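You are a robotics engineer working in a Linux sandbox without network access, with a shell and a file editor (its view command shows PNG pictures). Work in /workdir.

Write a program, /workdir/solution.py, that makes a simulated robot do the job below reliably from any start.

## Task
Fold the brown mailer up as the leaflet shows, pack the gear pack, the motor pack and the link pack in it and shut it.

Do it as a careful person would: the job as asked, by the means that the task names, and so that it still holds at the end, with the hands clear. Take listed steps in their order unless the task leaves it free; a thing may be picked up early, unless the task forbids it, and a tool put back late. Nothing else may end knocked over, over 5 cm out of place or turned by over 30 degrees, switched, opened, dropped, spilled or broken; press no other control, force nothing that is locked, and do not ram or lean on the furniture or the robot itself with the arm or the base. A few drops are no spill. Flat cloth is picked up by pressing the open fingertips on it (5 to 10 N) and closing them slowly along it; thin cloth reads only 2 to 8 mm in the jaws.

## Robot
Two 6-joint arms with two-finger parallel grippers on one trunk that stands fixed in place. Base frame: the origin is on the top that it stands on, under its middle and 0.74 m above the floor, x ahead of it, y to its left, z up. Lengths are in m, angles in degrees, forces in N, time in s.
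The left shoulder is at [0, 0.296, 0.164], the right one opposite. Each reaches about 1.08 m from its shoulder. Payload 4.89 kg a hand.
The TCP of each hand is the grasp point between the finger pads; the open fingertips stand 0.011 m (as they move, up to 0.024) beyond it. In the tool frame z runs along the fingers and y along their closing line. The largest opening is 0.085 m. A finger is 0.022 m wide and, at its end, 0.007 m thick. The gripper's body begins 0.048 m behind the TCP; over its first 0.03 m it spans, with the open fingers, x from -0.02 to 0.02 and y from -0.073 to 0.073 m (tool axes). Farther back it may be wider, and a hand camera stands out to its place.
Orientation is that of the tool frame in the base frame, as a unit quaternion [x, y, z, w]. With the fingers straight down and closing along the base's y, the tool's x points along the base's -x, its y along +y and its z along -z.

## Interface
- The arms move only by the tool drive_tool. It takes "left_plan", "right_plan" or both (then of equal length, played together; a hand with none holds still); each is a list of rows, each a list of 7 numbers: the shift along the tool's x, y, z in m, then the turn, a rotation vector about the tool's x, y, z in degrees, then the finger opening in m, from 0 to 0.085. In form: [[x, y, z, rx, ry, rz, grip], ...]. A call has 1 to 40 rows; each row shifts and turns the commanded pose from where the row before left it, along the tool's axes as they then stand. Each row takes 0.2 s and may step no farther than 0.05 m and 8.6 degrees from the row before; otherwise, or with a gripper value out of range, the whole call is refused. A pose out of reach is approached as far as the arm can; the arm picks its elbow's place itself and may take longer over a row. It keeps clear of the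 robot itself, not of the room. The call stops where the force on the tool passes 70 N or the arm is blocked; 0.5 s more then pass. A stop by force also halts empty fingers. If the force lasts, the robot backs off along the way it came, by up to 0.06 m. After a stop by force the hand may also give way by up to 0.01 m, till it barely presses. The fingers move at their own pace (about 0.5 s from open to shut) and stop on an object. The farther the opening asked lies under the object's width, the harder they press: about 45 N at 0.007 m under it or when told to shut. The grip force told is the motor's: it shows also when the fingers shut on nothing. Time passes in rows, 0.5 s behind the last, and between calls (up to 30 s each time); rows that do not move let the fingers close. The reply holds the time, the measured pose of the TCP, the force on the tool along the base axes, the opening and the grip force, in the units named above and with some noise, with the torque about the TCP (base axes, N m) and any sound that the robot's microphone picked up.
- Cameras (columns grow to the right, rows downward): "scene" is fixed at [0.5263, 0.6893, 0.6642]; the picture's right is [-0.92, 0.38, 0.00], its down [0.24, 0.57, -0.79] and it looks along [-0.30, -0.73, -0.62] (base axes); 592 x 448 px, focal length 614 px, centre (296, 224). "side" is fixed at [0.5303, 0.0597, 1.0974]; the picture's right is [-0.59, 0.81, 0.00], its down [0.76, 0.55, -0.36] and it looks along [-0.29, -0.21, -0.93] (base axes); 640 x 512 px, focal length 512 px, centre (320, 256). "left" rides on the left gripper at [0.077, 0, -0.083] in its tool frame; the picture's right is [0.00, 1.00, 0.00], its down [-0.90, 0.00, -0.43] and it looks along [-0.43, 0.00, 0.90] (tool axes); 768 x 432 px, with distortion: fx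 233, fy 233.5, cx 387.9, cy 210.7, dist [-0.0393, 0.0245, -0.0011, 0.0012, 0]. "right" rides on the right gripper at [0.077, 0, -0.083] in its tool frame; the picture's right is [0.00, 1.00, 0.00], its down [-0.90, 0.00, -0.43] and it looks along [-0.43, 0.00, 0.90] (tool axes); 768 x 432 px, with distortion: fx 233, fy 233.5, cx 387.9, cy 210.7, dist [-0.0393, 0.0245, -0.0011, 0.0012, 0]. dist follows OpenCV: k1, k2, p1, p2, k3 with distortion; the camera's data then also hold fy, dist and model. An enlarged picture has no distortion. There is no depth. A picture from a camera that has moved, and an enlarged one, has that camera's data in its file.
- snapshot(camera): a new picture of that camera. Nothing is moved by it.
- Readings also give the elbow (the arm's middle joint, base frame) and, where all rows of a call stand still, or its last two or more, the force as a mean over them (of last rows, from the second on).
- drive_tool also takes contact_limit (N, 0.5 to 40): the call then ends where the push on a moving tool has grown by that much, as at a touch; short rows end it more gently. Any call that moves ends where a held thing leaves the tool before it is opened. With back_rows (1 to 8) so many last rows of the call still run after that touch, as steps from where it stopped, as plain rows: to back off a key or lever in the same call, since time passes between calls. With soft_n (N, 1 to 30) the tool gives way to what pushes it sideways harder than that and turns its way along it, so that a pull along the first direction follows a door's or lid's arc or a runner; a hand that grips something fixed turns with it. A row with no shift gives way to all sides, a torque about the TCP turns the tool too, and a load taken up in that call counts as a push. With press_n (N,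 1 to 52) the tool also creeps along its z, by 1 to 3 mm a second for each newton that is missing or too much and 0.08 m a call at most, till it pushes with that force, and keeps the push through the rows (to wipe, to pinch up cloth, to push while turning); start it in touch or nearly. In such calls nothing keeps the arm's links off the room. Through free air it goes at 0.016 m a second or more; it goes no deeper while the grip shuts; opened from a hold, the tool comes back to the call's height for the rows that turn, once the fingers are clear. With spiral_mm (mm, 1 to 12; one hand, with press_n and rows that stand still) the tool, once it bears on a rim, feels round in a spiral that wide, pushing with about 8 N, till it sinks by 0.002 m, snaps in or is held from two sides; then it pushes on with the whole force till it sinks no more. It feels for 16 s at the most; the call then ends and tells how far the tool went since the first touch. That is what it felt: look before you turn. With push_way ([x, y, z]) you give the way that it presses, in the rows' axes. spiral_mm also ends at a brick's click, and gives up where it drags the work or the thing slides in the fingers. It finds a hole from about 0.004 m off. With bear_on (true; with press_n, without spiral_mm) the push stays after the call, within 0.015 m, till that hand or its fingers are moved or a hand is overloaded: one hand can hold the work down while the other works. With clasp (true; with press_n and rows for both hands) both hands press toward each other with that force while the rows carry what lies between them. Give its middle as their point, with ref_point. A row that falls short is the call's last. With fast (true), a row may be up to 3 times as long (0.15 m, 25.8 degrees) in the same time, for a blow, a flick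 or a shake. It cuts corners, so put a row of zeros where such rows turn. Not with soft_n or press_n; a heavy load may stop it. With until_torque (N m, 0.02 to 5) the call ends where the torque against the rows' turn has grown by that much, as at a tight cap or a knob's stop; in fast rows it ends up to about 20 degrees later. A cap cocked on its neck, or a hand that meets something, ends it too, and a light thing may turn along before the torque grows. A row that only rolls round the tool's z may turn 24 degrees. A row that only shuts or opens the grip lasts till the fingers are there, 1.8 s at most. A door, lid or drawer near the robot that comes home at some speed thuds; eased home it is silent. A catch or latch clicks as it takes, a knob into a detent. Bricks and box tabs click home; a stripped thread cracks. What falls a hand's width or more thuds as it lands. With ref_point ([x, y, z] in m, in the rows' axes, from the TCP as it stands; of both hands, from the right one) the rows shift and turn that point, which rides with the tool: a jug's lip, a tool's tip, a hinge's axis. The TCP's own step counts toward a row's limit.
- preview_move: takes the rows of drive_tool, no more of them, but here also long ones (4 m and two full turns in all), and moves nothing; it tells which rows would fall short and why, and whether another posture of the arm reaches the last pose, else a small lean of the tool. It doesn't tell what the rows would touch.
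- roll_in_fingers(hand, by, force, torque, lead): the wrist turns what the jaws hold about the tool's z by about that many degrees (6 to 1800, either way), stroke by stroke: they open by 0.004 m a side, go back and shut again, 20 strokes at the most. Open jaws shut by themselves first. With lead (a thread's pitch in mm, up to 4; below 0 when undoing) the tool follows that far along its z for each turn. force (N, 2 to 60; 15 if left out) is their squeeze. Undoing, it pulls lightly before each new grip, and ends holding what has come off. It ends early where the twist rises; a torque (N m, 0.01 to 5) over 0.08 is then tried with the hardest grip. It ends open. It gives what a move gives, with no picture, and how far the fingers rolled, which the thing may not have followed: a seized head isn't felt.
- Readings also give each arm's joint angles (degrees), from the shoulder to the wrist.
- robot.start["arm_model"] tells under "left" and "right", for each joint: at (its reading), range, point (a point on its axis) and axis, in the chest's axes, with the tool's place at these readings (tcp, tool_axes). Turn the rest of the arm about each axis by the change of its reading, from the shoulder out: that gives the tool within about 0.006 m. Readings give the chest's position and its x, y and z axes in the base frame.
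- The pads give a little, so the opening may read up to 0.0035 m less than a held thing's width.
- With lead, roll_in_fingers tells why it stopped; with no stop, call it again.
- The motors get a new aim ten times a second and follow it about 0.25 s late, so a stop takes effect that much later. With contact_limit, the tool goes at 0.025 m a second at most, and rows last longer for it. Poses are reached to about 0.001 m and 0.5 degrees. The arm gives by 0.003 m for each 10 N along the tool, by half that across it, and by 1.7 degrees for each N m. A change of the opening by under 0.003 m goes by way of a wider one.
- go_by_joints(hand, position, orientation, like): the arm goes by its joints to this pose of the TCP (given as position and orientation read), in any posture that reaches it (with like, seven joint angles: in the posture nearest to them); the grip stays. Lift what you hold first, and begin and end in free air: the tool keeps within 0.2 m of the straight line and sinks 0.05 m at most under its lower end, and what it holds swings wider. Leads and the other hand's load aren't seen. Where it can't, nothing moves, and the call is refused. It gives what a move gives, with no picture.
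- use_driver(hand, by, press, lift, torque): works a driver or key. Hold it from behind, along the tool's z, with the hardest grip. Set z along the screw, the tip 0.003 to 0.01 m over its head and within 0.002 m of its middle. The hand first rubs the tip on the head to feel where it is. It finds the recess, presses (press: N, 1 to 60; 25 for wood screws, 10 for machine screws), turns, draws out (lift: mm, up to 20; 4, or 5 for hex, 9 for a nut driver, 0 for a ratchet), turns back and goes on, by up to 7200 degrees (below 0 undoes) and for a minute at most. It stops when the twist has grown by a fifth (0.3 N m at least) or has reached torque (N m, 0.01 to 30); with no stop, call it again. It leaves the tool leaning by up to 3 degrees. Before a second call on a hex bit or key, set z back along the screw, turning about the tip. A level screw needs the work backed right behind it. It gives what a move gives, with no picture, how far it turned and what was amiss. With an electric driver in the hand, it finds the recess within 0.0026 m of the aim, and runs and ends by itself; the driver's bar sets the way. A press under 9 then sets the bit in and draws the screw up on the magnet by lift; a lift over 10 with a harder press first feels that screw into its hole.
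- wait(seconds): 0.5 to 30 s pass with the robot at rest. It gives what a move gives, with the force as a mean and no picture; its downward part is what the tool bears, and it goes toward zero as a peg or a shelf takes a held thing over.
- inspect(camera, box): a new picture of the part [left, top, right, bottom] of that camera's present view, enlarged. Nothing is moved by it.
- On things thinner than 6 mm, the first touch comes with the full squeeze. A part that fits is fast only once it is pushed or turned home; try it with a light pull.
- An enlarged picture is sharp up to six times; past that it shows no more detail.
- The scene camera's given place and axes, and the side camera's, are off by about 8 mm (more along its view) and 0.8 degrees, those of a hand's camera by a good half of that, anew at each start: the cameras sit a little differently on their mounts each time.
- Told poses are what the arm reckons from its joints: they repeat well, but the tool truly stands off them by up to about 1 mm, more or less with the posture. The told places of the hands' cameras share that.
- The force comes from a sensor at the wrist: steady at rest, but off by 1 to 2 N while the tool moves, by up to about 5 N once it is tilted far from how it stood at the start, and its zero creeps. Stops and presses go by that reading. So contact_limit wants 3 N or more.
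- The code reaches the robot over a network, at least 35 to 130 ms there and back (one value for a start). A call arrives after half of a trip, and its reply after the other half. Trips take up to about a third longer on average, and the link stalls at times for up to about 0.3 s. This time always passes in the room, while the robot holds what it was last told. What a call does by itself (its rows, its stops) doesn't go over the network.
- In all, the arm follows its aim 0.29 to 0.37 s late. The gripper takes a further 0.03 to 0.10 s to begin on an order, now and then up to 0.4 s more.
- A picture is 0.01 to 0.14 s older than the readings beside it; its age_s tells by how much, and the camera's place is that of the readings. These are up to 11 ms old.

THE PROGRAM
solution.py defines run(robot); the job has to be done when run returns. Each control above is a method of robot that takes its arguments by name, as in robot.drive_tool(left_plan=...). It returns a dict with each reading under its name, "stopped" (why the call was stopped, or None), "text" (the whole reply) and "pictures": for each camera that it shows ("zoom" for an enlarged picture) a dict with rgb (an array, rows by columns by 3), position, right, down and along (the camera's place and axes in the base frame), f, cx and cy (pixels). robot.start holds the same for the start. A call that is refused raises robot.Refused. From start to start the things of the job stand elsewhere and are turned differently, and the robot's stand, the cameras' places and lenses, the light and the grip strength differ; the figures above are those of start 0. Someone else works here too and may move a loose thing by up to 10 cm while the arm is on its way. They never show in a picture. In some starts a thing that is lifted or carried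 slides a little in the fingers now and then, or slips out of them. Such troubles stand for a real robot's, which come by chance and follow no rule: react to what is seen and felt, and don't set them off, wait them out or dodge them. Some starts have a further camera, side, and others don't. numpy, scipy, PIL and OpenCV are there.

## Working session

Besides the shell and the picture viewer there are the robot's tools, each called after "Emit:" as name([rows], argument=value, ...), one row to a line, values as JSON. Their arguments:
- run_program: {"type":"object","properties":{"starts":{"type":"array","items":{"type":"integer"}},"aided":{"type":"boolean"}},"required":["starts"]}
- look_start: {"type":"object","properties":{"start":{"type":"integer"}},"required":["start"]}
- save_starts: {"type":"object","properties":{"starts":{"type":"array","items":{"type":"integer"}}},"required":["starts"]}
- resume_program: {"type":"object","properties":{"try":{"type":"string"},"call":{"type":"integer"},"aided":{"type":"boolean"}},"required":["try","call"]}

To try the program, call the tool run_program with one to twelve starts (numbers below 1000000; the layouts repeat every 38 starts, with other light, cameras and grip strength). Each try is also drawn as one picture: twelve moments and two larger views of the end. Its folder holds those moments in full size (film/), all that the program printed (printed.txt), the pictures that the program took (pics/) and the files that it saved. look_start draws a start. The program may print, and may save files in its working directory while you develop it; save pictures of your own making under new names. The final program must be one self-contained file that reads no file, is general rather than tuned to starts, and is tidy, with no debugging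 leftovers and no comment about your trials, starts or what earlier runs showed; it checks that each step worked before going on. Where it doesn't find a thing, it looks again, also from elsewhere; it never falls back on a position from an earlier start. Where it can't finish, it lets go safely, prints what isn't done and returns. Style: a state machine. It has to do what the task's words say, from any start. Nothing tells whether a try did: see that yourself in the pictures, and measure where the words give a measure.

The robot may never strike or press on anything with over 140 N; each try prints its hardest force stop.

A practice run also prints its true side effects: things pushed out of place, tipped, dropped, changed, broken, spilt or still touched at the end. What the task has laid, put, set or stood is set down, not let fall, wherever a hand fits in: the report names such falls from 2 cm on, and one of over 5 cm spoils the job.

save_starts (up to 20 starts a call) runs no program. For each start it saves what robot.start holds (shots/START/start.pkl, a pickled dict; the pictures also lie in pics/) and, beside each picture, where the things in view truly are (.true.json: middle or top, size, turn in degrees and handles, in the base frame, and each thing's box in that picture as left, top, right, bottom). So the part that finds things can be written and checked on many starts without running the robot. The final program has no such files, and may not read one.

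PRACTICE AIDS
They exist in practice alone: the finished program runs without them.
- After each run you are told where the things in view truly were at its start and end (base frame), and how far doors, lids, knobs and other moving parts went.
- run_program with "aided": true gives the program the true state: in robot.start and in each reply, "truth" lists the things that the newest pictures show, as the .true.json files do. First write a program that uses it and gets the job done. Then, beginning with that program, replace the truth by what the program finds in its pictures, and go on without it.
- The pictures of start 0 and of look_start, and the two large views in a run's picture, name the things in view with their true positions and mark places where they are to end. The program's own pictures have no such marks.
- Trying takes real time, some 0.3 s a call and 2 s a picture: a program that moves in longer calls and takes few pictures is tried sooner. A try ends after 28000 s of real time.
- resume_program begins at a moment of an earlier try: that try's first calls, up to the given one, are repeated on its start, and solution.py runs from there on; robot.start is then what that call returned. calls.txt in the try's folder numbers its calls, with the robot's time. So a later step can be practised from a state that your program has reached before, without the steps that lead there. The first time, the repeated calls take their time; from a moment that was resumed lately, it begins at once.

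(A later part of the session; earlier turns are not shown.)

```bash
cd /workdir && cat dev/parts/a_head.py dev/parts/b_rig.py dev/parts/c_model.py
```

```text
"""Fold a roll-end mailer, put three packs in it and shut it.

The job is a state machine (class Job). One hand holds the card down while the other
bends each crease so far past square that it springs back to where it belongs.

Lengths are in mm and angles in degrees, except in the calls to the robot. The mailer's
frame has its origin under the middle of its floor, x along the hinge of the lid, y toward
the lid and z up. A `side` is the sign of x in that frame and an `end` the sign of y.
"""
import re
from collections import defaultdict, namedtuple
from contextlib import suppress
from enum import Enum
from functools import partial
from itertools import chain, product

import cv2
import numpy as np
from scipy.ndimage import map_coordinates
from scipy.spatial.transform import Rotation

HANDS = ('left', 'right')
FLANK = {'left': 1, 'right': -1}
SIGNS = (1, -1)
X, Y, Z = np.eye(3)

Pose = namedtuple('Pose', 'p R grip')


class Trouble(Exception):
    """A step did not go as it should."""


# ---------------------------------------------------------------- geometry

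def sin(angle):
    return np.sin(np.radians(angle))


def cos(angle):
    return np.cos(np.radians(angle))


def bearing(x, y):
    return np.degrees(np.arctan2(y, x))


def wrap(angle, period=360):
    return (angle + period / 2) % period - period / 2


def vec(*parts):
    return np.array(parts, float)


def unit(v):
    return np.asarray(v, float) / np.linalg.norm(v)


def rot(axis, angle):
    return Rotation.from_rotvec(unit(axis) * angle, degrees=True).as_matrix()


def turn_between(R0, R1):
    """The rotation vector from R0 to R1, in the axes of R0."""
    return Rotation.from_matrix(R0.T @ R1).as_rotvec(degrees=True)


def blend(a, b, share):
    part = Rotation.from_rotvec(turn_between(a.R, b.R) * share, degrees=True).as_matrix()
    return Pose(a.p + (b.p - a.p) * share, a.R @ part, a.grip + (b.grip - a.grip) * share)


def distance(a, b):
    """How unlike two poses are."""
    return np.linalg.norm(b.p - a.p) + np.linalg.norm(turn_between(a.R, b.R)) + 3 * abs(b.grip - a.grip)


def shifted(pose, by):
    return pose._replace(p=pose.p + by)


def other(hand):
    return HANDS[hand == 'left']


def finger_reach(grip):
    """How far the fingertips stand beyond the TCP at this opening."""
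    return np.interp(grip, (0, 15, 30, 50, 70, 85), (23.9, 24.2, 23.4, 20.6, 16.0, 10.7))


def regrip(pose, grip):
    """The pose with another opening and the fingertips as far out as before."""
    return Pose(pose.p + pose.R[:, 2] * (finger_reach(pose.grip) - finger_reach(grip)), pose.R, grip)


class Frame:
    """A place and heading on the table, in which poses of the fingertips are given."""

    def __init__(self, x, y, yaw):
        self.origin, self.yaw, self.R = vec(x, y, 0), yaw, rot(Z, yaw)

    def to_base(self, points):
        return np.asarray(points, float) @ self.R.T + self.origin

    def to_local(self, points):
        return (points - self.origin) @ self.R

    def pose(self, tip, camera, grip=0, lean=(0, 0), edge=None, jaw=None):
        """The pose that puts the fingertips at `tip`.

        The wrist leans from upright toward `lean` by that vector's length, and the hand's
        camera stands out toward `camera`. The point meant is the middle between the tips,
        or their rim toward `edge`, or the inside of the one finger that lies toward `jaw`.
        """
        tilt = np.hypot(*lean)
        along = -(rot((-lean[1], lean[0], 0), tilt) @ Z if tilt else Z)
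        across = unit(np.cross(along, camera))
        R = self.R @ np.column_stack([np.cross(across, along), across, along])
        return Pose(self.to_base(tip) - R @ self._on_tip(R, grip, edge, jaw), R, grip)

    def tip(self, pose, edge=None, jaw=None):
        """Where the fingertips of a pose are, in this frame."""
        return self.to_local(pose.p + pose.R @ self._on_tip(pose.R, pose.grip, edge, jaw))

    def swung(self, pose, pivot, angle, axis=X):
        """The pose turned about a line in this frame."""
        R, pivot = rot(self.R @ axis, angle), self.to_base(pivot)
        return Pose(pivot + R @ (pose.p - pivot), R @ pose.R, pose.grip)

    def _on_tip(self, R, grip, edge, jaw):
        point = Z * finger_reach(grip)
        if edge is not None:
            point += np.clip(4 * R.T @ self.R @ unit(edge), -1, 1) * (11, 7, 0)
        if jaw is not None:
            point[1] = np.sign(R[:, 1] @ self.R @ jaw) * grip / 2
        return point


ROOM = Frame(0, 0, 0)


def rest_pose(hand):
    """Where a hand waits, out of the other's way."""
    return ROOM.pose((540, FLANK[hand] * 450, 320), -X, 85)


# ---------------------------------------------------------------- arms

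def segment_gap(a, b):
    """The clearance between two capsules, each given as (end, end, radius)."""
    u, v, w = a[1] - a[0], b[1] - b[0], a[0] - b[0]
    uu, uv, vv, uw, vw = u @ u, u @ v, v @ v, u @ w, v @ w
    s = min(max((uv * vw - vv * uw) / (uu * vv - uv * uv + 1e-6), 0), 1)
    t = min(max((uv * s + vw) / vv, 0), 1)
    s = min(max((uv * t - uw) / uu, 0), 1)
    return np.linalg.norm(w + s * u - t * v) - a[2] - b[2]


class Arm:
    """The kinematics of one arm, from the model that the robot gives."""

    JOINTS = [0, 1, 3, 4, 5, 6]
    WRIST = 240
    ROOM = 27
    ELBOW_RANGE = 42, 160
    # Behind the robot are a wall and what leans on it: the elbow keeps off the one, the rest ahead of a slope.
    ELBOW_ROOM = 195
    BACK = unit((1, 0, 0.78))
    MAST = ((vec(0, 0, 0), vec(0, 0, 800), 25), (vec(-50, 0, 85), vec(50, 0, 85), 30),
            (vec(0, 0, 0), vec(0, 0, 20), 50))

    def __init__(self, model, chest):
        self.at = np.array(model['at'])[self.JOINTS]
        self.limits = np.array(model['range'])[self.JOINTS]
        self.limits[2] = np.clip(self.limits[2], *self.ELBOW_RANGE)
        self.points = (np.array(model['point'])[self.JOINTS] + chest) * 1000
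        self.axes = np.array([unit(model['axis'][j]) for j in self.JOINTS])
        self.tcp = (np.array(model['tcp']) + chest) * 1000
        self.tool = Rotation.from_matrix(np.array(model['tool_axes']).T).as_matrix()

    def forward(self, joints):
        """The tool's place and axes, and a point on and the axis of each joint."""
        R, t, points, axes = np.eye(3), np.zeros(3), [], []
        turns = Rotation.from_rotvec(self.axes * (joints - self.at)[:, None], degrees=True)
        for point, axis, turn in zip(self.points, self.axes, turns.as_matrix()):
            points.append(R @ point + t)
            axes.append(R @ axis)
            t, R = t + R @ (point - turn @ point), R @ turn
        return R @ self.tcp + t, R @ self.tool, np.array(points), np.array(axes)

    def inverse(self, pose, joints=None):
        """The joints for a pose, with the elbow up and the wrist over the hand; or None."""
        wrist = pose.p - self.WRIST * pose.R[:, 2]
        if joints is None:
            swing = bearing(*(wrist - self.points[0])[:2]) - bearing(*(self.tcp - self.points[0])[:2])
            heading = wrap(self.at[0] + swing * self.axes[0, 2] - 10)
            joints = vec(heading, 0, 120, 120, 90, heading)
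            twist = self.forward(joints)[1].T @ pose.R
            roll = bearing(twist[0, 0] + twist[1, 1], twist[1, 0] - twist[0, 1])
            joints[5] += roll * np.sign(self.axes[5] @ self.tool[:, 2])
        for _ in range(30):
            p, R, points, axes = self.forward(joints)
            p = p - self.WRIST * R[:, 2]
            miss = np.r_[(wrist - p) / 1000, Rotation.from_matrix(pose.R @ R.T).as_rotvec()]
            if np.abs(miss).max() < 3e-4:
                return np.r_[joints[:5], wrap(joints[5])]
            J = np.vstack([np.cross(axes, p - points).T / 1000, axes.T])
            step = np.degrees(J.T @ np.linalg.solve(J @ J.T + 1e-5 * np.eye(6), miss))
            joints = joints + step * min(1, 20 / np.abs(step).max())
        return None

    def links(self, joints, grip=85):
        """Capsules round the foot, shoulder, upper arm, elbow, forearm, wrist, camera and fingers."""
        p, R, at, _ = self.forward(joints)
        out, along = unit(at[1] - at[0]), R[:, 2]
        elbow = at[2] + out * ((at[1] - at[2]) @ out)
        wrist = at[5] + along * ((at[4] - at[5]) @ along)
        return [(at[0] * (1, 1, 0), at[0], 74), (at[0], at[1] + 15 * out, 60), (at[1], elbow, 50),
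                (elbow + 15 * out, at[2], 60), (at[2], at[3], 42),
                (at[3] - 25 * unit(at[4] - at[3]), at[4], 42),
                (at[4] - 25 * unit(wrist - at[4]), wrist, 42),
                (wrist - 25 * along, p - 110 * along, 42),
                (p + R @ (80, 0, -96), p + R @ (40, 0, -120), 20),
                *[(p + R @ (0, finger * (30 + 0.3 * grip), -50), p + R @ (0, finger * (2 + grip / 2), 5), 29)
                  for finger in SIGNS]]

    def room(self, joints, grip=85):
        """How far a posture is from trouble: the least clearance, in mm or degrees."""
        if joints is None:
            return -100.0
        links = self.links(joints, grip)
        gaps = [segment_gap(a, b) for a, b in product(links[4:], self.MAST)]
        gaps += [segment_gap(a, b) for a, b in product(links[5:], links[:3])]
        gaps += [segment_gap(a, links[4]) for a in links[7:]]
        gaps += [min(a[2], b[2]) - radius for a, b, radius in links[4:7]]
        gaps += [min(a @ self.BACK, b @ self.BACK) + 60 - radius for a, b, radius in links[4:]]
        gaps += [min(links[3][0][0], links[3][1][0]) + self.ELBOW_ROOM + self.ROOM]
        return min(*gaps, 20 + 2 * np.min(np.c_[joints - self.limits[:, 0], self.limits[:, 1] - joints]))

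    def crossing(self, a, b, joints):
        """Poses between two others: on a straight line, or round the arm's foot where that is in the way."""
        first, last = self.inverse(a, joints), self.inverse(b)
        if first is None or last is None:
            raise Trouble('a pose is out of reach')
        count = int(max(np.linalg.norm(b.p - a.p) / 70, np.abs(last - first).max() / 15,
                        np.linalg.norm(turn_between(a.R, b.R)) / 15)) + 1
        shares = np.arange(1, count) / count
        postures = [first + (last - first) * share for share in shares]
        room_at = partial(self.room, grip=b.grip)
        enough = min(self.ROOM + 8, room_at(first) - 1, room_at(last) - 1)

        def bent(share, joints, bulge):
            (p, R, _, _), line = self.forward(joints), a.p + (b.p - a.p) * share
            if bulge is None:
                return Pose(line, R, 0)
            p += bulge * sin(180 * share) ** 0.6 * unit((p - self.points[0]) * (1, 1, 0))
            return Pose(vec(*p[:2], max(p[2], line[2])), R, 0)

        tried = []
        for bulge in (None, 0, 40, 90):
            way = [bent(share, joints, bulge) for share, joints in zip(shares, postures)]
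            room = min(map(room_at, map(self.inverse, way, postures)), default=enough)
            if room >= enough:
                return way
            tried.append((room, way))
        return max(tried, key=lambda entry: entry[0])[1]


class Rig:
    """Both arms: turns lists of poses into rows and keeps the newest readings."""

    ROW_TIME = 0.2

    def __init__(self, robot):
        self.robot, self.reading = robot, robot.start
        chest = np.array(robot.start['chest position'])
        self.arms = {hand: Arm(robot.start['arm_model'][hand], chest) for hand in HANDS}
        self.aim = {hand: self.pose(hand) for hand in HANDS}
        self.loaded, self.bearing = set(), {}
        self.clicks = 0

    def pose(self, hand):
        return Pose(np.array(self.reading[hand + '_position']) * 1000,
                    Rotation.from_quat(self.reading[hand + '_orientation']).as_matrix(),
                    float(np.clip(self.reading[hand + '_width'] * 1000, 0, 85)))

    def force(self, hand):
        return np.array(self.reading[hand + '_ft_force'])

    def joints(self, hand):
        return np.array(self.reading[hand + '_joint angles'])[Arm.JOINTS]

    def room(self, hand, *poses):
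        arm = self.arms[hand]
        return min(arm.room(arm.inverse(pose), pose.grip) for pose in poses)

    def move(self, hand, *poses, **options):
        """Take one hand through the poses; see `drive`."""
        return self.drive({hand: poses}, **options)

    def drive(self, ways, speed=100, turn=40, flow=False, rest=0, **options):
        """Take the hands through their poses; True where a contact limit ended the move.

        With `flow` the poses are samples of one curve, else each is a corner.
        """
        steps = {hand: self._steps(self.aim[hand], poses, speed, turn, flow, options.get('fast'))
                 for hand, poses in ways.items()}
        count = max(map(len, steps.values())) + rest
        steps = {hand: way + way[-1:] * (count - len(way)) for hand, way in steps.items()}
        done = restarts = 0
        while done < count:
            stop = self._send({hand: way[done:done + 40] for hand, way in steps.items()}, options)
            if not stop:
                done += 40
            elif 'as much as was asked' in stop:
                return True
            elif restarts < 4 and self._can_go_on(stop):
                row = re.search(r'row (\d+)', stop)
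                ahead = done + (int(row.group(1)) - 1 if row else 0)
                joins = {hand: self._steps(self.aim[hand], [way[ahead]], speed, turn, False, False)
                         for hand, way in steps.items()}
                longest = max(map(len, joins.values()))
                steps = {hand: way + way[-1:] * (longest - len(way)) + steps[hand][ahead + 1:]
                         for hand, way in joins.items()}
                done, count, restarts = 0, count - ahead - 1 + longest, restarts + 1
            else:
                raise Trouble(stop)
        for hand in ways:
            self._settle(hand)
        return False

    def _can_go_on(self, stop):
        """Whether a stop is harmless to the move. A holding hand that was jolted is first set down again."""
        for hand, (pose, force) in list(self.bearing.items()):
            if f'({hand} hand)' in stop:
                self.take_stock(hand)
                self.move(hand, shifted(pose, 5 * Z), rest=1)
                self.press(hand, force)
                return True
        return 'left the tool' in stop and not self.loaded

    def _settle(self, hand):
        """Make up for what a hand has fallen short by."""
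        goal = self.aim[hand]
        for _ in range(3):
            if not self._astray(hand):
                return
            self.take_stock(hand)
            if self._send({hand: self._steps(self.aim[hand], [goal], 60, 30, False, False)[:40]}, {}):
                break
        self.take_stock(hand)
        raise Trouble(f'the {hand} hand fell short of its aim')

    def _astray(self, hand):
        """Whether a hand is farther from its aim than the load on it explains."""
        pose, aim, load = self.pose(hand), self.aim[hand], np.linalg.norm(self.force(hand))
        return (np.linalg.norm(pose.p - aim.p) > 2.8 + 0.6 * load
                or np.linalg.norm(turn_between(pose.R, aim.R)) > 1.5 + 0.15 * load)

    def take_stock(self, hand):
        """Reckon the next move from where the hand is, not from where it was sent."""
        self.aim[hand] = self.pose(hand)._replace(grip=self.aim[hand].grip)

    def overhead(self, hand, pose, height):
        """The pose lifted to a height: straight up or, where the arm has no room, at a slant or less far."""
        out = unit((pose.p - self.arms[hand].points[1]) * (1, 1, 0))
        lifted = [shifted(pose, share * max(height - pose.p[2], 0) * (Z + slope * out))
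                  for share in (1, 0.75, 0.5, 0.25) for slope in (0, 0.25, 0.5, -0.5)]
        enough = min(Arm.ROOM, self.room(hand, pose) - 1)
        return next((top for top in lifted if self.room(hand, top, blend(pose, top, 0.5)) >= enough), lifted[0])

    def travel(self, goals, over):
        """Go through free air: up to the height `over`, across, and down to the goals."""
        ways = {}
        for hand, goal in goals.items():
            a, b = self.overhead(hand, self.aim[hand], over), self.overhead(hand, goal, over)
            way = self.arms[hand].crossing(a, b, self.joints(hand))
            ways[hand] = [a, *[pose._replace(grip=goal.grip) for pose in way], b, goal]
        if self.loaded & set(goals):
            self.drive(ways, speed=180)
        else:
            self.drive(ways, speed=360, turn=110, fast=True)

    def make_way(self, hand):
        """Send the other hand to its resting place."""
        rest = rest_pose(other(hand))
        if np.linalg.norm(self.aim[other(hand)].p - rest.p) > 30:
            self.travel({other(hand): rest}, 200)

    def press(self, hand, force, stroke=0):
        """Push down with this force, along a stroke or on the spot, and keep pushing afterwards."""
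        self.move(hand, shifted(self.aim[hand], stroke), speed=40, rest=4, press_n=force, bear_on=True,
                  push_way=[float(-part) for part in self.aim[hand].R[2]])
        self.bearing[hand] = self.aim[hand], force

    def _steps(self, start, poses, speed, turn, flow, pause):
        """One pose for each row of a move."""
        corners = [start, *poses]
        rows = [max(np.linalg.norm(b.p - a.p) / speed, np.linalg.norm(turn_between(a.R, b.R)) / turn,
                    abs(b.grip - a.grip) / 500, 1e-6) / self.ROW_TIME for a, b in zip(corners, corners[1:])]
        steps = []
        if flow:
            marks = np.r_[0, np.cumsum(rows)]
            for mark in np.linspace(0, marks[-1], int(np.ceil(marks[-1])) + 1)[1:]:
                k = min(np.searchsorted(marks, mark) - 1, len(rows) - 1)
                steps.append(blend(corners[k], corners[k + 1], (mark - marks[k]) / rows[k]))
        else:
            heading = np.zeros(3)
            for a, b, length in zip(corners, corners[1:], rows):
                if length < 1e-3:
                    continue
                count, way = int(np.ceil(length)), b.p - a.p
                if pause:
                    # Fast rows cut corners, so the hand waits there: the longer, the sharper the corner.
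                    straight = np.linalg.norm(heading) * np.linalg.norm(way)
                    steps += [a for corner in (22, 60) if heading @ way < cos(corner) * straight]
                steps += [blend(a, b, k / count) for k in range(1, count + 1)]
                heading = way
        grip, final = start.grip, poses[-1].grip
        for k, step in enumerate(steps):
            # The gripper opens wider on its way whenever it is told a change of under 3 mm.
            wanted = final if abs(step.grip - final) < 3.2 else step.grip
            grip = wanted if abs(wanted - grip) >= 3.2 else grip
            steps[k] = step._replace(grip=grip)
        return steps or [start]

    def _send(self, steps, options):
        plans, aims = {}, dict(self.aim)
        for hand, way in steps.items():
            plans[hand + '_plan'] = [
                [float(x) for x in (*a.R.T @ (b.p - a.p) / 1000, *turn_between(a.R, b.R), b.grip / 1000)]
                for a, b in zip([self.aim[hand], *way], way)]
            aims[hand] = way[-1]
            self.bearing.pop(hand, None)
        try:
            self.reading = self.robot.drive_tool(**plans, **options)
        except self.robot.Refused as refusal:
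            raise Trouble(f'a move was refused: {refusal}') from refusal
        self.aim = aims
        self.clicks += 'click' in self.reading['text']
        if self.reading['stopped'] or 'press_n' in options:
            for hand in steps:
                self.take_stock(hand)
        return self.reading['stopped']


# ---------------------------------------------------------------- the things

HALF_LENGTH, HALF_WIDTH, DEPTH, CARD = 108.3, 66.5, 73.0, 3.0
LID_LENGTH = 129.0
STRIP, LATCHED = ('outer', 'ridge', 'inner'), 90
PACKS = {'gear': vec(90, 55, 16), 'link': vec(70, 48, 16), 'motor': vec(80, 44, 17)}

Panel = namedtuple('Panel', 'parent hinge axis outline')
Bend = namedtuple('Bend', 'crease expected least', defaults=[-180])


def blank():
    """The panels of the flat blank, each after the one that it hangs on."""
    def mirrored(half):
        return half + [(-x, y) for x, y in reversed(half)]

    def strip(side, half):
        return [(side * x, y) for y, x in mirrored([(y, x) for x, y in half])]

    panels = {'floor': (None, (0, 0), X, mirrored([(108.3, -66.5), (108.3, 66.5)]))}
    for end in SIGNS:
        panels['wall', end] = 'floor', (0, end * 66.5), end * X, mirrored([(105, end * 66.5), (105, end * 139.5)])
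    panels['lid'] = ('wall', 1), (0, 139.5), X, mirrored([(97, 139.5), (97, 268.5)])
    panels['tuck'] = 'lid', (0, 268.5), X, mirrored([(92, 268.5), (92, 318), (87, 330), (75, 335)])
    for side in SIGNS:
        axis = -side * Y
        for end in SIGNS:
            panels['ear', side, end] = ('wall', end), (side * 105, 0), axis, [
                (side * x, end * y) for x, y in ((105, 69.5), (167, 69.5), (167, 122), (142, 135), (105, 138))]
        panels['outer', side] = 'floor', (side * 108.3, 0), axis, strip(side, [(108.3, 67.5), (181.3, 67.5)])
        panels['ridge', side] = ('outer', side), (side * 181.3, 0), axis, strip(side, [(181.3, 63.4), (188, 63.4)])
        panels['inner', side] = ('ridge', side), (side * 188, 0), axis, strip(
            side, [(188, 63.2), (259, 60.5), (259, 47), (261.5, 46), (261.5, 24.5), (259, 23.5)])
        panels['wing', side] = 'lid', (side * 97, 0), axis, [
            (side * x, y) for x, y in ((97, 141.5), (110, 144), (123, 151), (140, 166.6), (160.5, 196),
                                       (160.5, 239.5), (97, 262))]
    return {name: Panel(parent, vec(*hinge, CARD / 2), axis, np.c_[outline, np.full(len(outline), CARD / 2)])
            for name, (parent, hinge, axis, outline) in panels.items()}


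PANELS = blank()


def unfold(angles):
    """The turn and shift that take each panel from the flat blank to its place at these angles."""
    places = {None: (np.eye(3), np.zeros(3))}
    turns = Rotation.from_rotvec([panel.axis * angles.get(name, 0) for name, panel in PANELS.items()], degrees=True)
    for (name, panel), turn in zip(PANELS.items(), turns.as_matrix()):
        R, t = places[panel.parent]
        places[name] = R @ turn, t + R @ (panel.hinge - turn @ panel.hinge)
    return [places[name] for name in PANELS]


def mailer_shape(angles):
    """The corners of each panel in the mailer's frame."""
    return [panel.outline @ R.T + t for panel, (R, t) in zip(PANELS.values(), unfold(angles))]


def block(size):
    """The corners of a block that stands over the origin."""
    return np.array(list(product((-0.5, 0.5), (-0.5, 0.5), (0, 1)))) * size


def rim_points(spacing=5):
    """Points along the rims of the flat blank: their panel's number, their place and the rim's way."""
    rims = [(number, a + (b - a) * share, unit(b - a))
            for number, panel in enumerate(PANELS.values())
            for a, b in zip(panel.outline, np.roll(panel.outline, 1, axis=0))
            for share in np.linspace(0, 1, int(np.linalg.norm(b - a) / spacing) + 2)[1:-1]]
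    return tuple(map(np.array, zip(*rims)))
```

```bash
cd /workdir && cat dev/parts/c_sight.py
```

```text
# ---------------------------------------------------------------- sight

def grid(xs, ys, spacing, height=0):
    x, y = np.meshgrid(np.arange(*xs, spacing), np.arange(*ys, spacing))
    return np.c_[x.ravel(), y.ravel(), np.full(x.size, height)].astype(float)


class Camera:
    """What has been learnt of a camera: the table's colour in it and the error of its mount."""

    def __init__(self):
        self.white, self.mount = None, np.zeros(6)


class View:
    """One picture. Its colours are log ratios: `warm` is nil on the table, `rosy` on table and card."""

    def __init__(self, picture, camera, hand=None):
        self.camera = camera
        self.position = np.array(picture['position']) * 1000
        self.axes = np.array([picture[key] for key in ('right', 'down', 'along')])
        self.focal = vec(picture['f'], picture.get('fy') or picture['f'])
        self.centre = vec(picture['cx'], picture['cy']) - 0.5
        self.dist = np.zeros(5) if picture.get('dist') is None else picture['dist']
        rgb = cv2.GaussianBlur(np.asarray(picture['rgb'], np.float32), (0, 0), 0.7)
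        self.size = rgb.shape[:2]
        if camera.white is None:
            seen = self.sample(rgb, grid((100, 350), (-460, 460), 10))
            grey = seen[(seen.min(axis=1) > 40) & (seen.min(axis=1) > 0.75 * seen.max(axis=1))]
            camera.white = np.median(grey / grey.mean(axis=1)[:, None], axis=0) if len(grey) else np.ones(3)
        red, green, blue = np.moveaxis(np.log(rgb / camera.white.astype(np.float32) + 4), 2, 0)
        self.warm, self.rosy = red - blue, 0.59 * red + 0.41 * blue - green
        self.lit = red > np.log(62)
        self.hidden = (red < np.log(50)) & (np.abs(self.warm) < 0.3) & (self.rosy < 0.15)
        self.hidden = cv2.morphologyEx(self.hidden.astype(np.uint8), cv2.MORPH_OPEN, np.ones((5, 5))) > 0
        if hand is not None:
            self.hidden |= self.paint(gripper_shape(hand)) > 0

    def project(self, points):
        """Columns and rows of points in the base frame."""
        mount = self.camera.mount
        seen = ((points - self.position) @ self.axes.T - mount[:3]) @ cv2.Rodrigues(np.radians(mount[3:]))[0]
        x, y = (seen[:, :2] / np.maximum(seen[:, 2:], 1)).T
        r2 = np.minimum(x * x + y * y, 5)
        k1, k2, p1, p2, k3 = self.dist
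        swell = 1 + r2 * (k1 + r2 * (k2 + r2 * k3)) + 2 * np.clip(p1 * y + p2 * x, -0.1, 0.1)
        return np.c_[x * swell + p2 * r2, y * swell + p1 * r2] * self.focal + self.centre

    def sample(self, image, points):
        """The values of an image at points in the base frame; zero out of view."""
        column, row = np.rint(self.project(points)).astype(int).T
        inside = (row >= 0) & (row < self.size[0]) & (column >= 0) & (column < self.size[1])
        return (image[row * inside, column * inside].T * inside).T

    def paint(self, solids):
        """The pixels that these convex solids cover."""
        canvas = np.zeros(self.size, np.uint8)
        corners = np.rint(8 * np.clip(self.project(np.vstack(solids)), -3000, 3000)).astype(np.int32)
        for part in np.split(corners, np.cumsum([len(solid) for solid in solids[:-1]], dtype=int)):
            cv2.fillConvexPoly(canvas, cv2.convexHull(part), 1, shift=3)
        return canvas

    def votes(self, thing):
        """For each pixel: 1 where a thing shows, -1 where it does not and 0 where it could be hidden."""
        if thing == 'mailer':
            shows = (self.warm > 0.3) & (np.abs(self.rosy) < 0.11)
        elif thing == 'gear':
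            shows = filled((self.warm < -0.3) & (self.rosy > -0.03 - 0.12 * self.warm ** 2) & (self.rosy < 0.11))
        else:
            weight = np.clip(self.rosy - 0.2, 0, 0.2) * ~self.hidden
            pink = cv2.GaussianBlur((self.rosy - 0.625 * self.warm) * weight, (0, 0), 5) > 0
            hue = {'link': pink, 'motor': ~pink, 'either': True}[thing]
            shows = filled((self.rosy > 0.11) & self.lit & ~self.hidden & hue)
        return np.where(self.hidden, 0, np.where(shows, 1, -1)).astype(np.int8)


def filled(mask):
    """The larger patches of a mask with their hollows filled: a pack's colour runs round a white label."""
    whole = np.zeros(mask.shape, np.uint8)
    for patch in cv2.findContours(mask.astype(np.uint8), cv2.RETR_EXTERNAL, cv2.CHAIN_APPROX_SIMPLE)[0]:
        if cv2.contourArea(patch) > 40:
            cv2.fillConvexPoly(whole, cv2.convexHull(patch), 1)
    return whole > 0


def gripper_shape(pose):
    """Solids round the fingers and the palm, a little too large."""
    half, reach = pose.grip / 2, finger_reach(pose.grip)
    tip = [(17, half - 6, reach + 7), (17, half + 14, reach + 7),
           (19, half - 6, reach - 42), (19, half + 24, reach - 38)]
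    link = [(22, half - 6, reach - 42), (22, half + 36, reach - 42), (24, 80, -70), (24, 4, -72)]
    palm = [(24, 0, -56), (24, 34, -56), (24, 34, -75), (24, 0, -75)]
    return [np.array([(flank * x, finger * y, z) for x, y, z in part for flank in SIGNS]) @ pose.R.T + pose.p
            for part in (tip, link, palm) for finger in SIGNS]


def agreement(polls, frame, shape):
    """The sum of the votes under a shape's outline, over pairs of a view and its votes."""
    solids = [frame.to_base(solid) for solid in shape]
    return sum(cv2.sumElems(view.paint(solids).view(np.int8) * votes)[0] for view, votes in polls)


def climb(polls, frame, shape, steps, radius):
    """Shift and turn a shape, by ever smaller steps, to where it agrees best with the votes."""
    place = vec(*frame.origin[:2], frame.yaw)
    best = agreement(polls, frame, shape)
    for step in steps:
        moved = True
        while moved:
            moved = False
            for way, sign in product(np.diag((step, step, np.degrees(step / radius))), SIGNS):
                score = agreement(polls, Frame(*place + sign * way), shape)
                if score > best:
                    best, place, moved = score, place + sign * way, True
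    return Frame(*place), best


class OutlineFit:
    """Fits the mailer's place, the angles of its creases and the cameras' mounts to its outline."""

    NUMBER, POINT, WAY = rim_points()

    def __init__(self, views, frame, angles, slack, cameras=()):
        self.views, self.angles, self.creases, self.cameras = views, dict(angles), list(slack), cameras
        self.start = np.concatenate([(*frame.origin[:2], frame.yaw), [angles.get(name, 0) for name in slack],
                                     *[camera.mount for camera in cameras]])
        self.spread = np.concatenate([(20, 20, 10), list(slack.values()), *[(6, 6, 6, 1, 1, 1)] * len(cameras)])
        values = self.start.copy()
        for reach in (9, 6, 4, 3, 3):
            self._adopt(values)
            matches = [self._match(view, reach) for view in views]
            miss = self._miss(matches, values)
            slopes = np.column_stack([(self._miss(matches, values + 0.05 * way) - miss) / 0.05
                                      for way in np.eye(len(values))])
            step = np.zeros(len(values))
            for _ in range(8):
                weights = 0.2 / (1 + ((miss + slopes @ step) / (reach / 5)) ** 2)
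                step = np.linalg.solve(slopes.T * weights @ slopes + np.diag(self.spread ** -2.0),
                                       (self.start - values) / self.spread ** 2 - slopes.T * weights @ miss)
            values += step
        self.share = np.sum(np.abs(self._miss(matches, values)) < 1.5) / max(sum(match[-1] for match in matches), 1)

    def _adopt(self, values):
        self.frame = Frame(*values[:3])
        self.angles.update(zip(self.creases, values[3:]))
        for camera, mount in zip(self.cameras, values[3 + len(self.creases):].reshape(-1, 6)):
            camera.mount = mount.copy()
        self.turns, shifts = (np.array(part)[self.NUMBER] for part in zip(*unfold(self.angles)))
        self.points = self.frame.to_base(np.einsum('nij,nj->ni', self.turns, self.POINT) + shifts)

    def _match(self, view, reach):
        """Look across each rim that should stand against the background for the place where the card ends."""
        faces = self.turns[:, :, 2] @ self.frame.R.T
        skin = faces * CARD / 2 * np.sign(np.sum(faces * (view.position - self.points), axis=1))[:, None]
        at = view.project(self.points + skin)
        way = view.project(self.points + skin + np.einsum('nij,nj->ni', self.turns, self.WAY) @ self.frame.R.T) - at
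        out = way[:, ::-1] * (1, -1) / (np.linalg.norm(way, axis=1)[:, None] + 1e-9)

        def across(image, offsets, beyond):
            where = at[:, None] + out[:, None] * np.reshape(offsets, (-1, 1))
            return map_coordinates(image.astype(np.float32), where.T[::-1], order=1, cval=beyond).T

        covered = across(view.paint([self.frame.to_base(solid) for solid in mailer_shape(self.angles)]),
                         (-6, -3.5, 3.5, 6), 0) @ (1, 1, -1, -1)
        out *= np.sign(covered)[:, None]
        offsets = np.arange(-reach - 1.5, reach + 1.6, 0.5)
        due = (np.abs(covered) > 1.9) & (across(view.hidden, offsets, 1).max(axis=1) < 0.5)
        profile = across(np.clip(view.warm, 0, 0.55), offsets, 0)
        drop = profile[:, :-6] - profile[:, 6:]
        peak = np.argmax(drop, axis=1)
        found = due & (drop.max(axis=1) > 0.17) & (peak > 0) & (peak < drop.shape[1] - 1)
        hump = np.clip(drop - 0.7 * drop.max(axis=1)[:, None], 0, None)
        hump *= np.abs(np.arange(drop.shape[1]) - peak[:, None]) < 5
        edge = at + out * (hump @ offsets[3:-3] / (hump.sum(axis=1) + 1e-9))[:, None]
        return found, skin[found], edge[found], out[found], due.sum()

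    def _miss(self, matches, values):
        self._adopt(values)
        return np.concatenate([np.sum((view.project(self.points[found] + skin) - edge) * out, axis=1)
                               for view, (found, skin, edge, out, _) in zip(self.views, matches)])


def find_mailer(views, angles, near=None):
    """The mailer's rough place: sought from `near`, or else all over the table."""
    polls, shape = [(view, view.votes('mailer')) for view in views], mailer_shape(angles)
    if near is None:
        cells = grid((-50, 520), (-500, 500), 10, CARD)
        cells = cells[sum(view.sample(votes, cells) for view, votes in polls) > 0]
        if len(cells) < 100:
            raise Trouble('the mailer is not in sight')
        middle = np.mean([panel.mean(axis=0) for panel in shape], axis=0)
        near = max((Frame(*(cells.mean(axis=0) - rot(Z, yaw) @ middle)[:2], yaw) for yaw in range(-180, 180, 10)),
                   key=lambda frame: agreement(polls, frame, shape))
    return climb(polls, near, shape, (16, 8, 4, 2), 200)[0]


def find_angles(views, frame, expected, former):
    """The angles, after some creases were moved from `former`: those expected, unless others agree clearly better."""
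    polls = [(view, view.votes('mailer')) for view in views]

    def best(angles, changes):
        def score(change):
            doubt = max((100 + abs(angle - angles[crease]) for crease, angle in change.items()), default=0)
            return agreement(polls, frame, mailer_shape(angles | change)) - doubt

        return angles | max([{}, *changes], key=score)

    found = best(expected, [former])
    for crease, was in former.items():
        low, high = sorted((was, expected[crease]))
        found = best(found, [{crease: angle} for angle in np.arange(low - 20, high + 16, 4)
                             if abs(angle - found[crease]) > 17])
    return found


def find_pack(views, name, cells):
    """A pack's place on one of the cells, or None."""
    size = PACKS[name]
    polls, shape = [(view, view.votes(name)) for view in views], [block(size)]
    tally = np.array([view.sample(votes, cells + size[2] * Z) for view, votes in polls])
    cells = cells[2 * (tally > 0).sum(axis=0) > (tally < 0).sum(axis=0)]
    if len(cells) < 12:
        return None
    close = np.linalg.norm(cells[:, None] - cells, axis=2) < 50
    x, y, _ = cells[close[np.argmax(close.sum(axis=1))]].mean(axis=0)
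    frame = max((Frame(x, y, yaw) for yaw in range(0, 180, 10)), key=lambda frame: agreement(polls, frame, shape))
    frame = climb(polls, frame, shape, (6, 3, 1.5, 0.6), 35)[0]
    for view, votes in polls:
        if agreement([(view, votes)], frame, shape) > 0.4 * view.paint([frame.to_base(shape[0])]).sum() > 60:
            return frame
    return None


def find_table_edge(views):
    """How far ahead the table ends; infinite where no edge shows."""
    xs, steps = np.arange(300, 580, 2), []
    cells = grid((300, 580), (-480, 480), 2)
    for view in views:
        clear = view.sample(~view.hidden & (np.abs(view.warm) < 0.25), cells).reshape(-1, len(xs))
        warm = view.sample(view.warm, cells).reshape(-1, len(xs))
        steps.append(np.ma.array(warm[:, 6:] - warm[:, :-6], mask=~(clear[:, 6:] & clear[:, :-6])))
    step = np.convolve(np.ma.median(np.ma.vstack(steps), axis=0).filled(0), np.ones(5) / 5, 'same')
    return xs[np.argmax(step) + 3] if step.max() > 0.04 else np.inf


class Eyes:
    """Takes the pictures and keeps what they showed: the mailer's place and angles, the packs, the table."""

    # Where the left hand looks from: x, y, z and the bearing of its camera. The right hand mirrors it.
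    SURVEY = ((430, 230, 280, 5), (300, 190, 250, 90), (330, 190, 220, 180))
    SEARCH = ((330, 330, 260, 180), (220, 130, 240, 135), (370, 480, 250, 150), (430, 230, 280, 5))
    CELL = 3

    def __init__(self, rig):
        self.rig, self.cameras = rig, defaultdict(Camera)
        self.views, self.box, self.edge = [], None, np.inf
        self.angles, self.packs, self.contents = dict.fromkeys(PANELS, 0), {}, {}

    def look(self, *names):
        return [View(self.rig.robot.snapshot(camera=name)['pictures'][name], self.cameras[name],
                     self.rig.pose(name) if name in HANDS else None) for name in names]

    def look_from(self, x, y, z, camera, hands=HANDS, middle=0):
        """Take pictures from either side of a middle line; where that lies aside, only the farther hand follows it."""
        goals = {hand: ROOM.pose((x, flank * (y + min(flank * middle, 0)), z), rot(Z, flank * camera) @ X, 85)
                 for hand, flank in FLANK.items() if hand in hands}
        across = [hand for hand in hands if FLANK[hand] * self.rig.aim[hand].p[1] < -120]
        for group in filter(None, (across, hands)):
            self.rig.travel({hand: goals[hand] for hand in group}, max(z, *[self.rig.aim[hand].p[2] for hand in group]))
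        return self.look(*hands)

    def survey(self):
        """Find everything. The flat blank, seen from several sides, also tells how the cameras sit."""
        self.views = views = [view for place in self.SURVEY for view in self.look_from(*place)]
        cameras = [self.cameras[hand] for hand in HANDS]
        fit = OutlineFit(views, find_mailer(views, self.angles), self.angles, {}, cameras)
        if fit.share < 0.8:
            self.cameras.clear()
            raise Trouble('the pictures do not agree on where the mailer lies')
        self.box, self.edge = fit.frame, find_table_edge(views)
        self.packs = {name: find_pack(views, name, self.table()) for name in PACKS}

    def table(self):
        """The cells of the table, but for those between the mailer's walls."""
        cells = grid((-80, min(self.edge, 520)), (-660, 660), 5)
        if self.angles['wall', 1] < 45:
            return cells
        return cells[np.any(np.abs(self.box.to_local(cells)[:, :2]) > (HALF_LENGTH, HALF_WIDTH), axis=1)]

    def watch(self, *bends, hands=HANDS):
        """Look at the mailer from above, after these bends have been made."""
        expected = self.angles | {bend.crease: bend.expected for bend in bends}
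        x, y, _ = self.box.origin
        lid_stands = 60 < expected['wall', 1] + expected['lid'] < 150
        place = (x + 45, 215, 290) if lid_stands else (max(x, 315) - 30, 180, 220)
        self.views = self.look_from(*place, 90, hands, np.clip(y, -60, 60))
        fit = self._fit(self.box, expected)
        former = {bend.crease: self.angles[bend.crease] for bend in bends}
        angles = find_angles(self.views, fit.frame, fit.angles, former)
        if angles != fit.angles:
            fit = self._fit(fit.frame, angles)
        if fit.share < 0.45:
            raise Trouble('the mailer does not look as it should')
        self.box, self.angles = fit.frame, fit.angles

    def confirm(self, hand):
        """Make sure that nobody has moved the mailer since the last look."""
        self.views = self.look(hand)
        fit = self._fit(self.box, self.angles)
        if np.linalg.norm(fit.frame.origin - self.box.origin) > 7 or abs(wrap(fit.frame.yaw - self.box.yaw)) > 3:
            raise Trouble('the mailer has been moved')

    def _fit(self, frame, angles):
        """The better of two fits: one from where the mailer was, one from where it seems to be."""
        slack = {name: 6 for name, angle in angles.items()
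                 if name != 'floor' and not (name[0] in STRIP and angle in (0, LATCHED))}
        fit, rough = OutlineFit(self.views, frame, angles, slack), find_mailer(self.views, angles, frame)
        if np.linalg.norm(rough.origin - fit.frame.origin) < 6 and abs(wrap(rough.yaw - fit.frame.yaw)) < 3:
            return fit
        return max(fit, OutlineFit(self.views, rough, angles, slack), key=lambda fit: fit.share)

    def search(self, name):
        """Find a pack on the table, from one place after another."""
        fixed = [camera for camera in self.rig.robot.start['pictures'] if camera not in HANDS]
        rounds = chain((self.look_from(*place) for place in self.SEARCH), map(self.look, fixed))
        for view in chain.from_iterable(rounds):
            self.packs[name] = find_pack([view], name, self.table())
            if self.packs[name]:
                return
        raise Trouble(f'the {name} pack is not in sight')

    def look_in(self, hand):
        """Look straight down into the mailer, and keep the cells of its floor on which packs show.

        In the shade of the walls, red and pink cannot be told apart.
        """
        self.rig.make_way(hand)
        self.rig.travel({hand: self.box.pose((0, 55, 150), -Y, 85)}, 160)
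        view, cells = self.look(hand)[0], grid((-99, 100), (-63, 64), self.CELL, CARD + 16)
        self.contents = {kind: cells[view.sample(view.votes(kind), self.box.to_base(cells)) > 0]
                         for kind in ('gear', 'either')}

    def filling(self, name):
        """How much of the mailer's floor shows a pack's colour, in units of that pack's top."""
        return len(self.contents[name if name == 'gear' else 'either']) * self.CELL ** 2 / PACKS[name][:2].prod()
```

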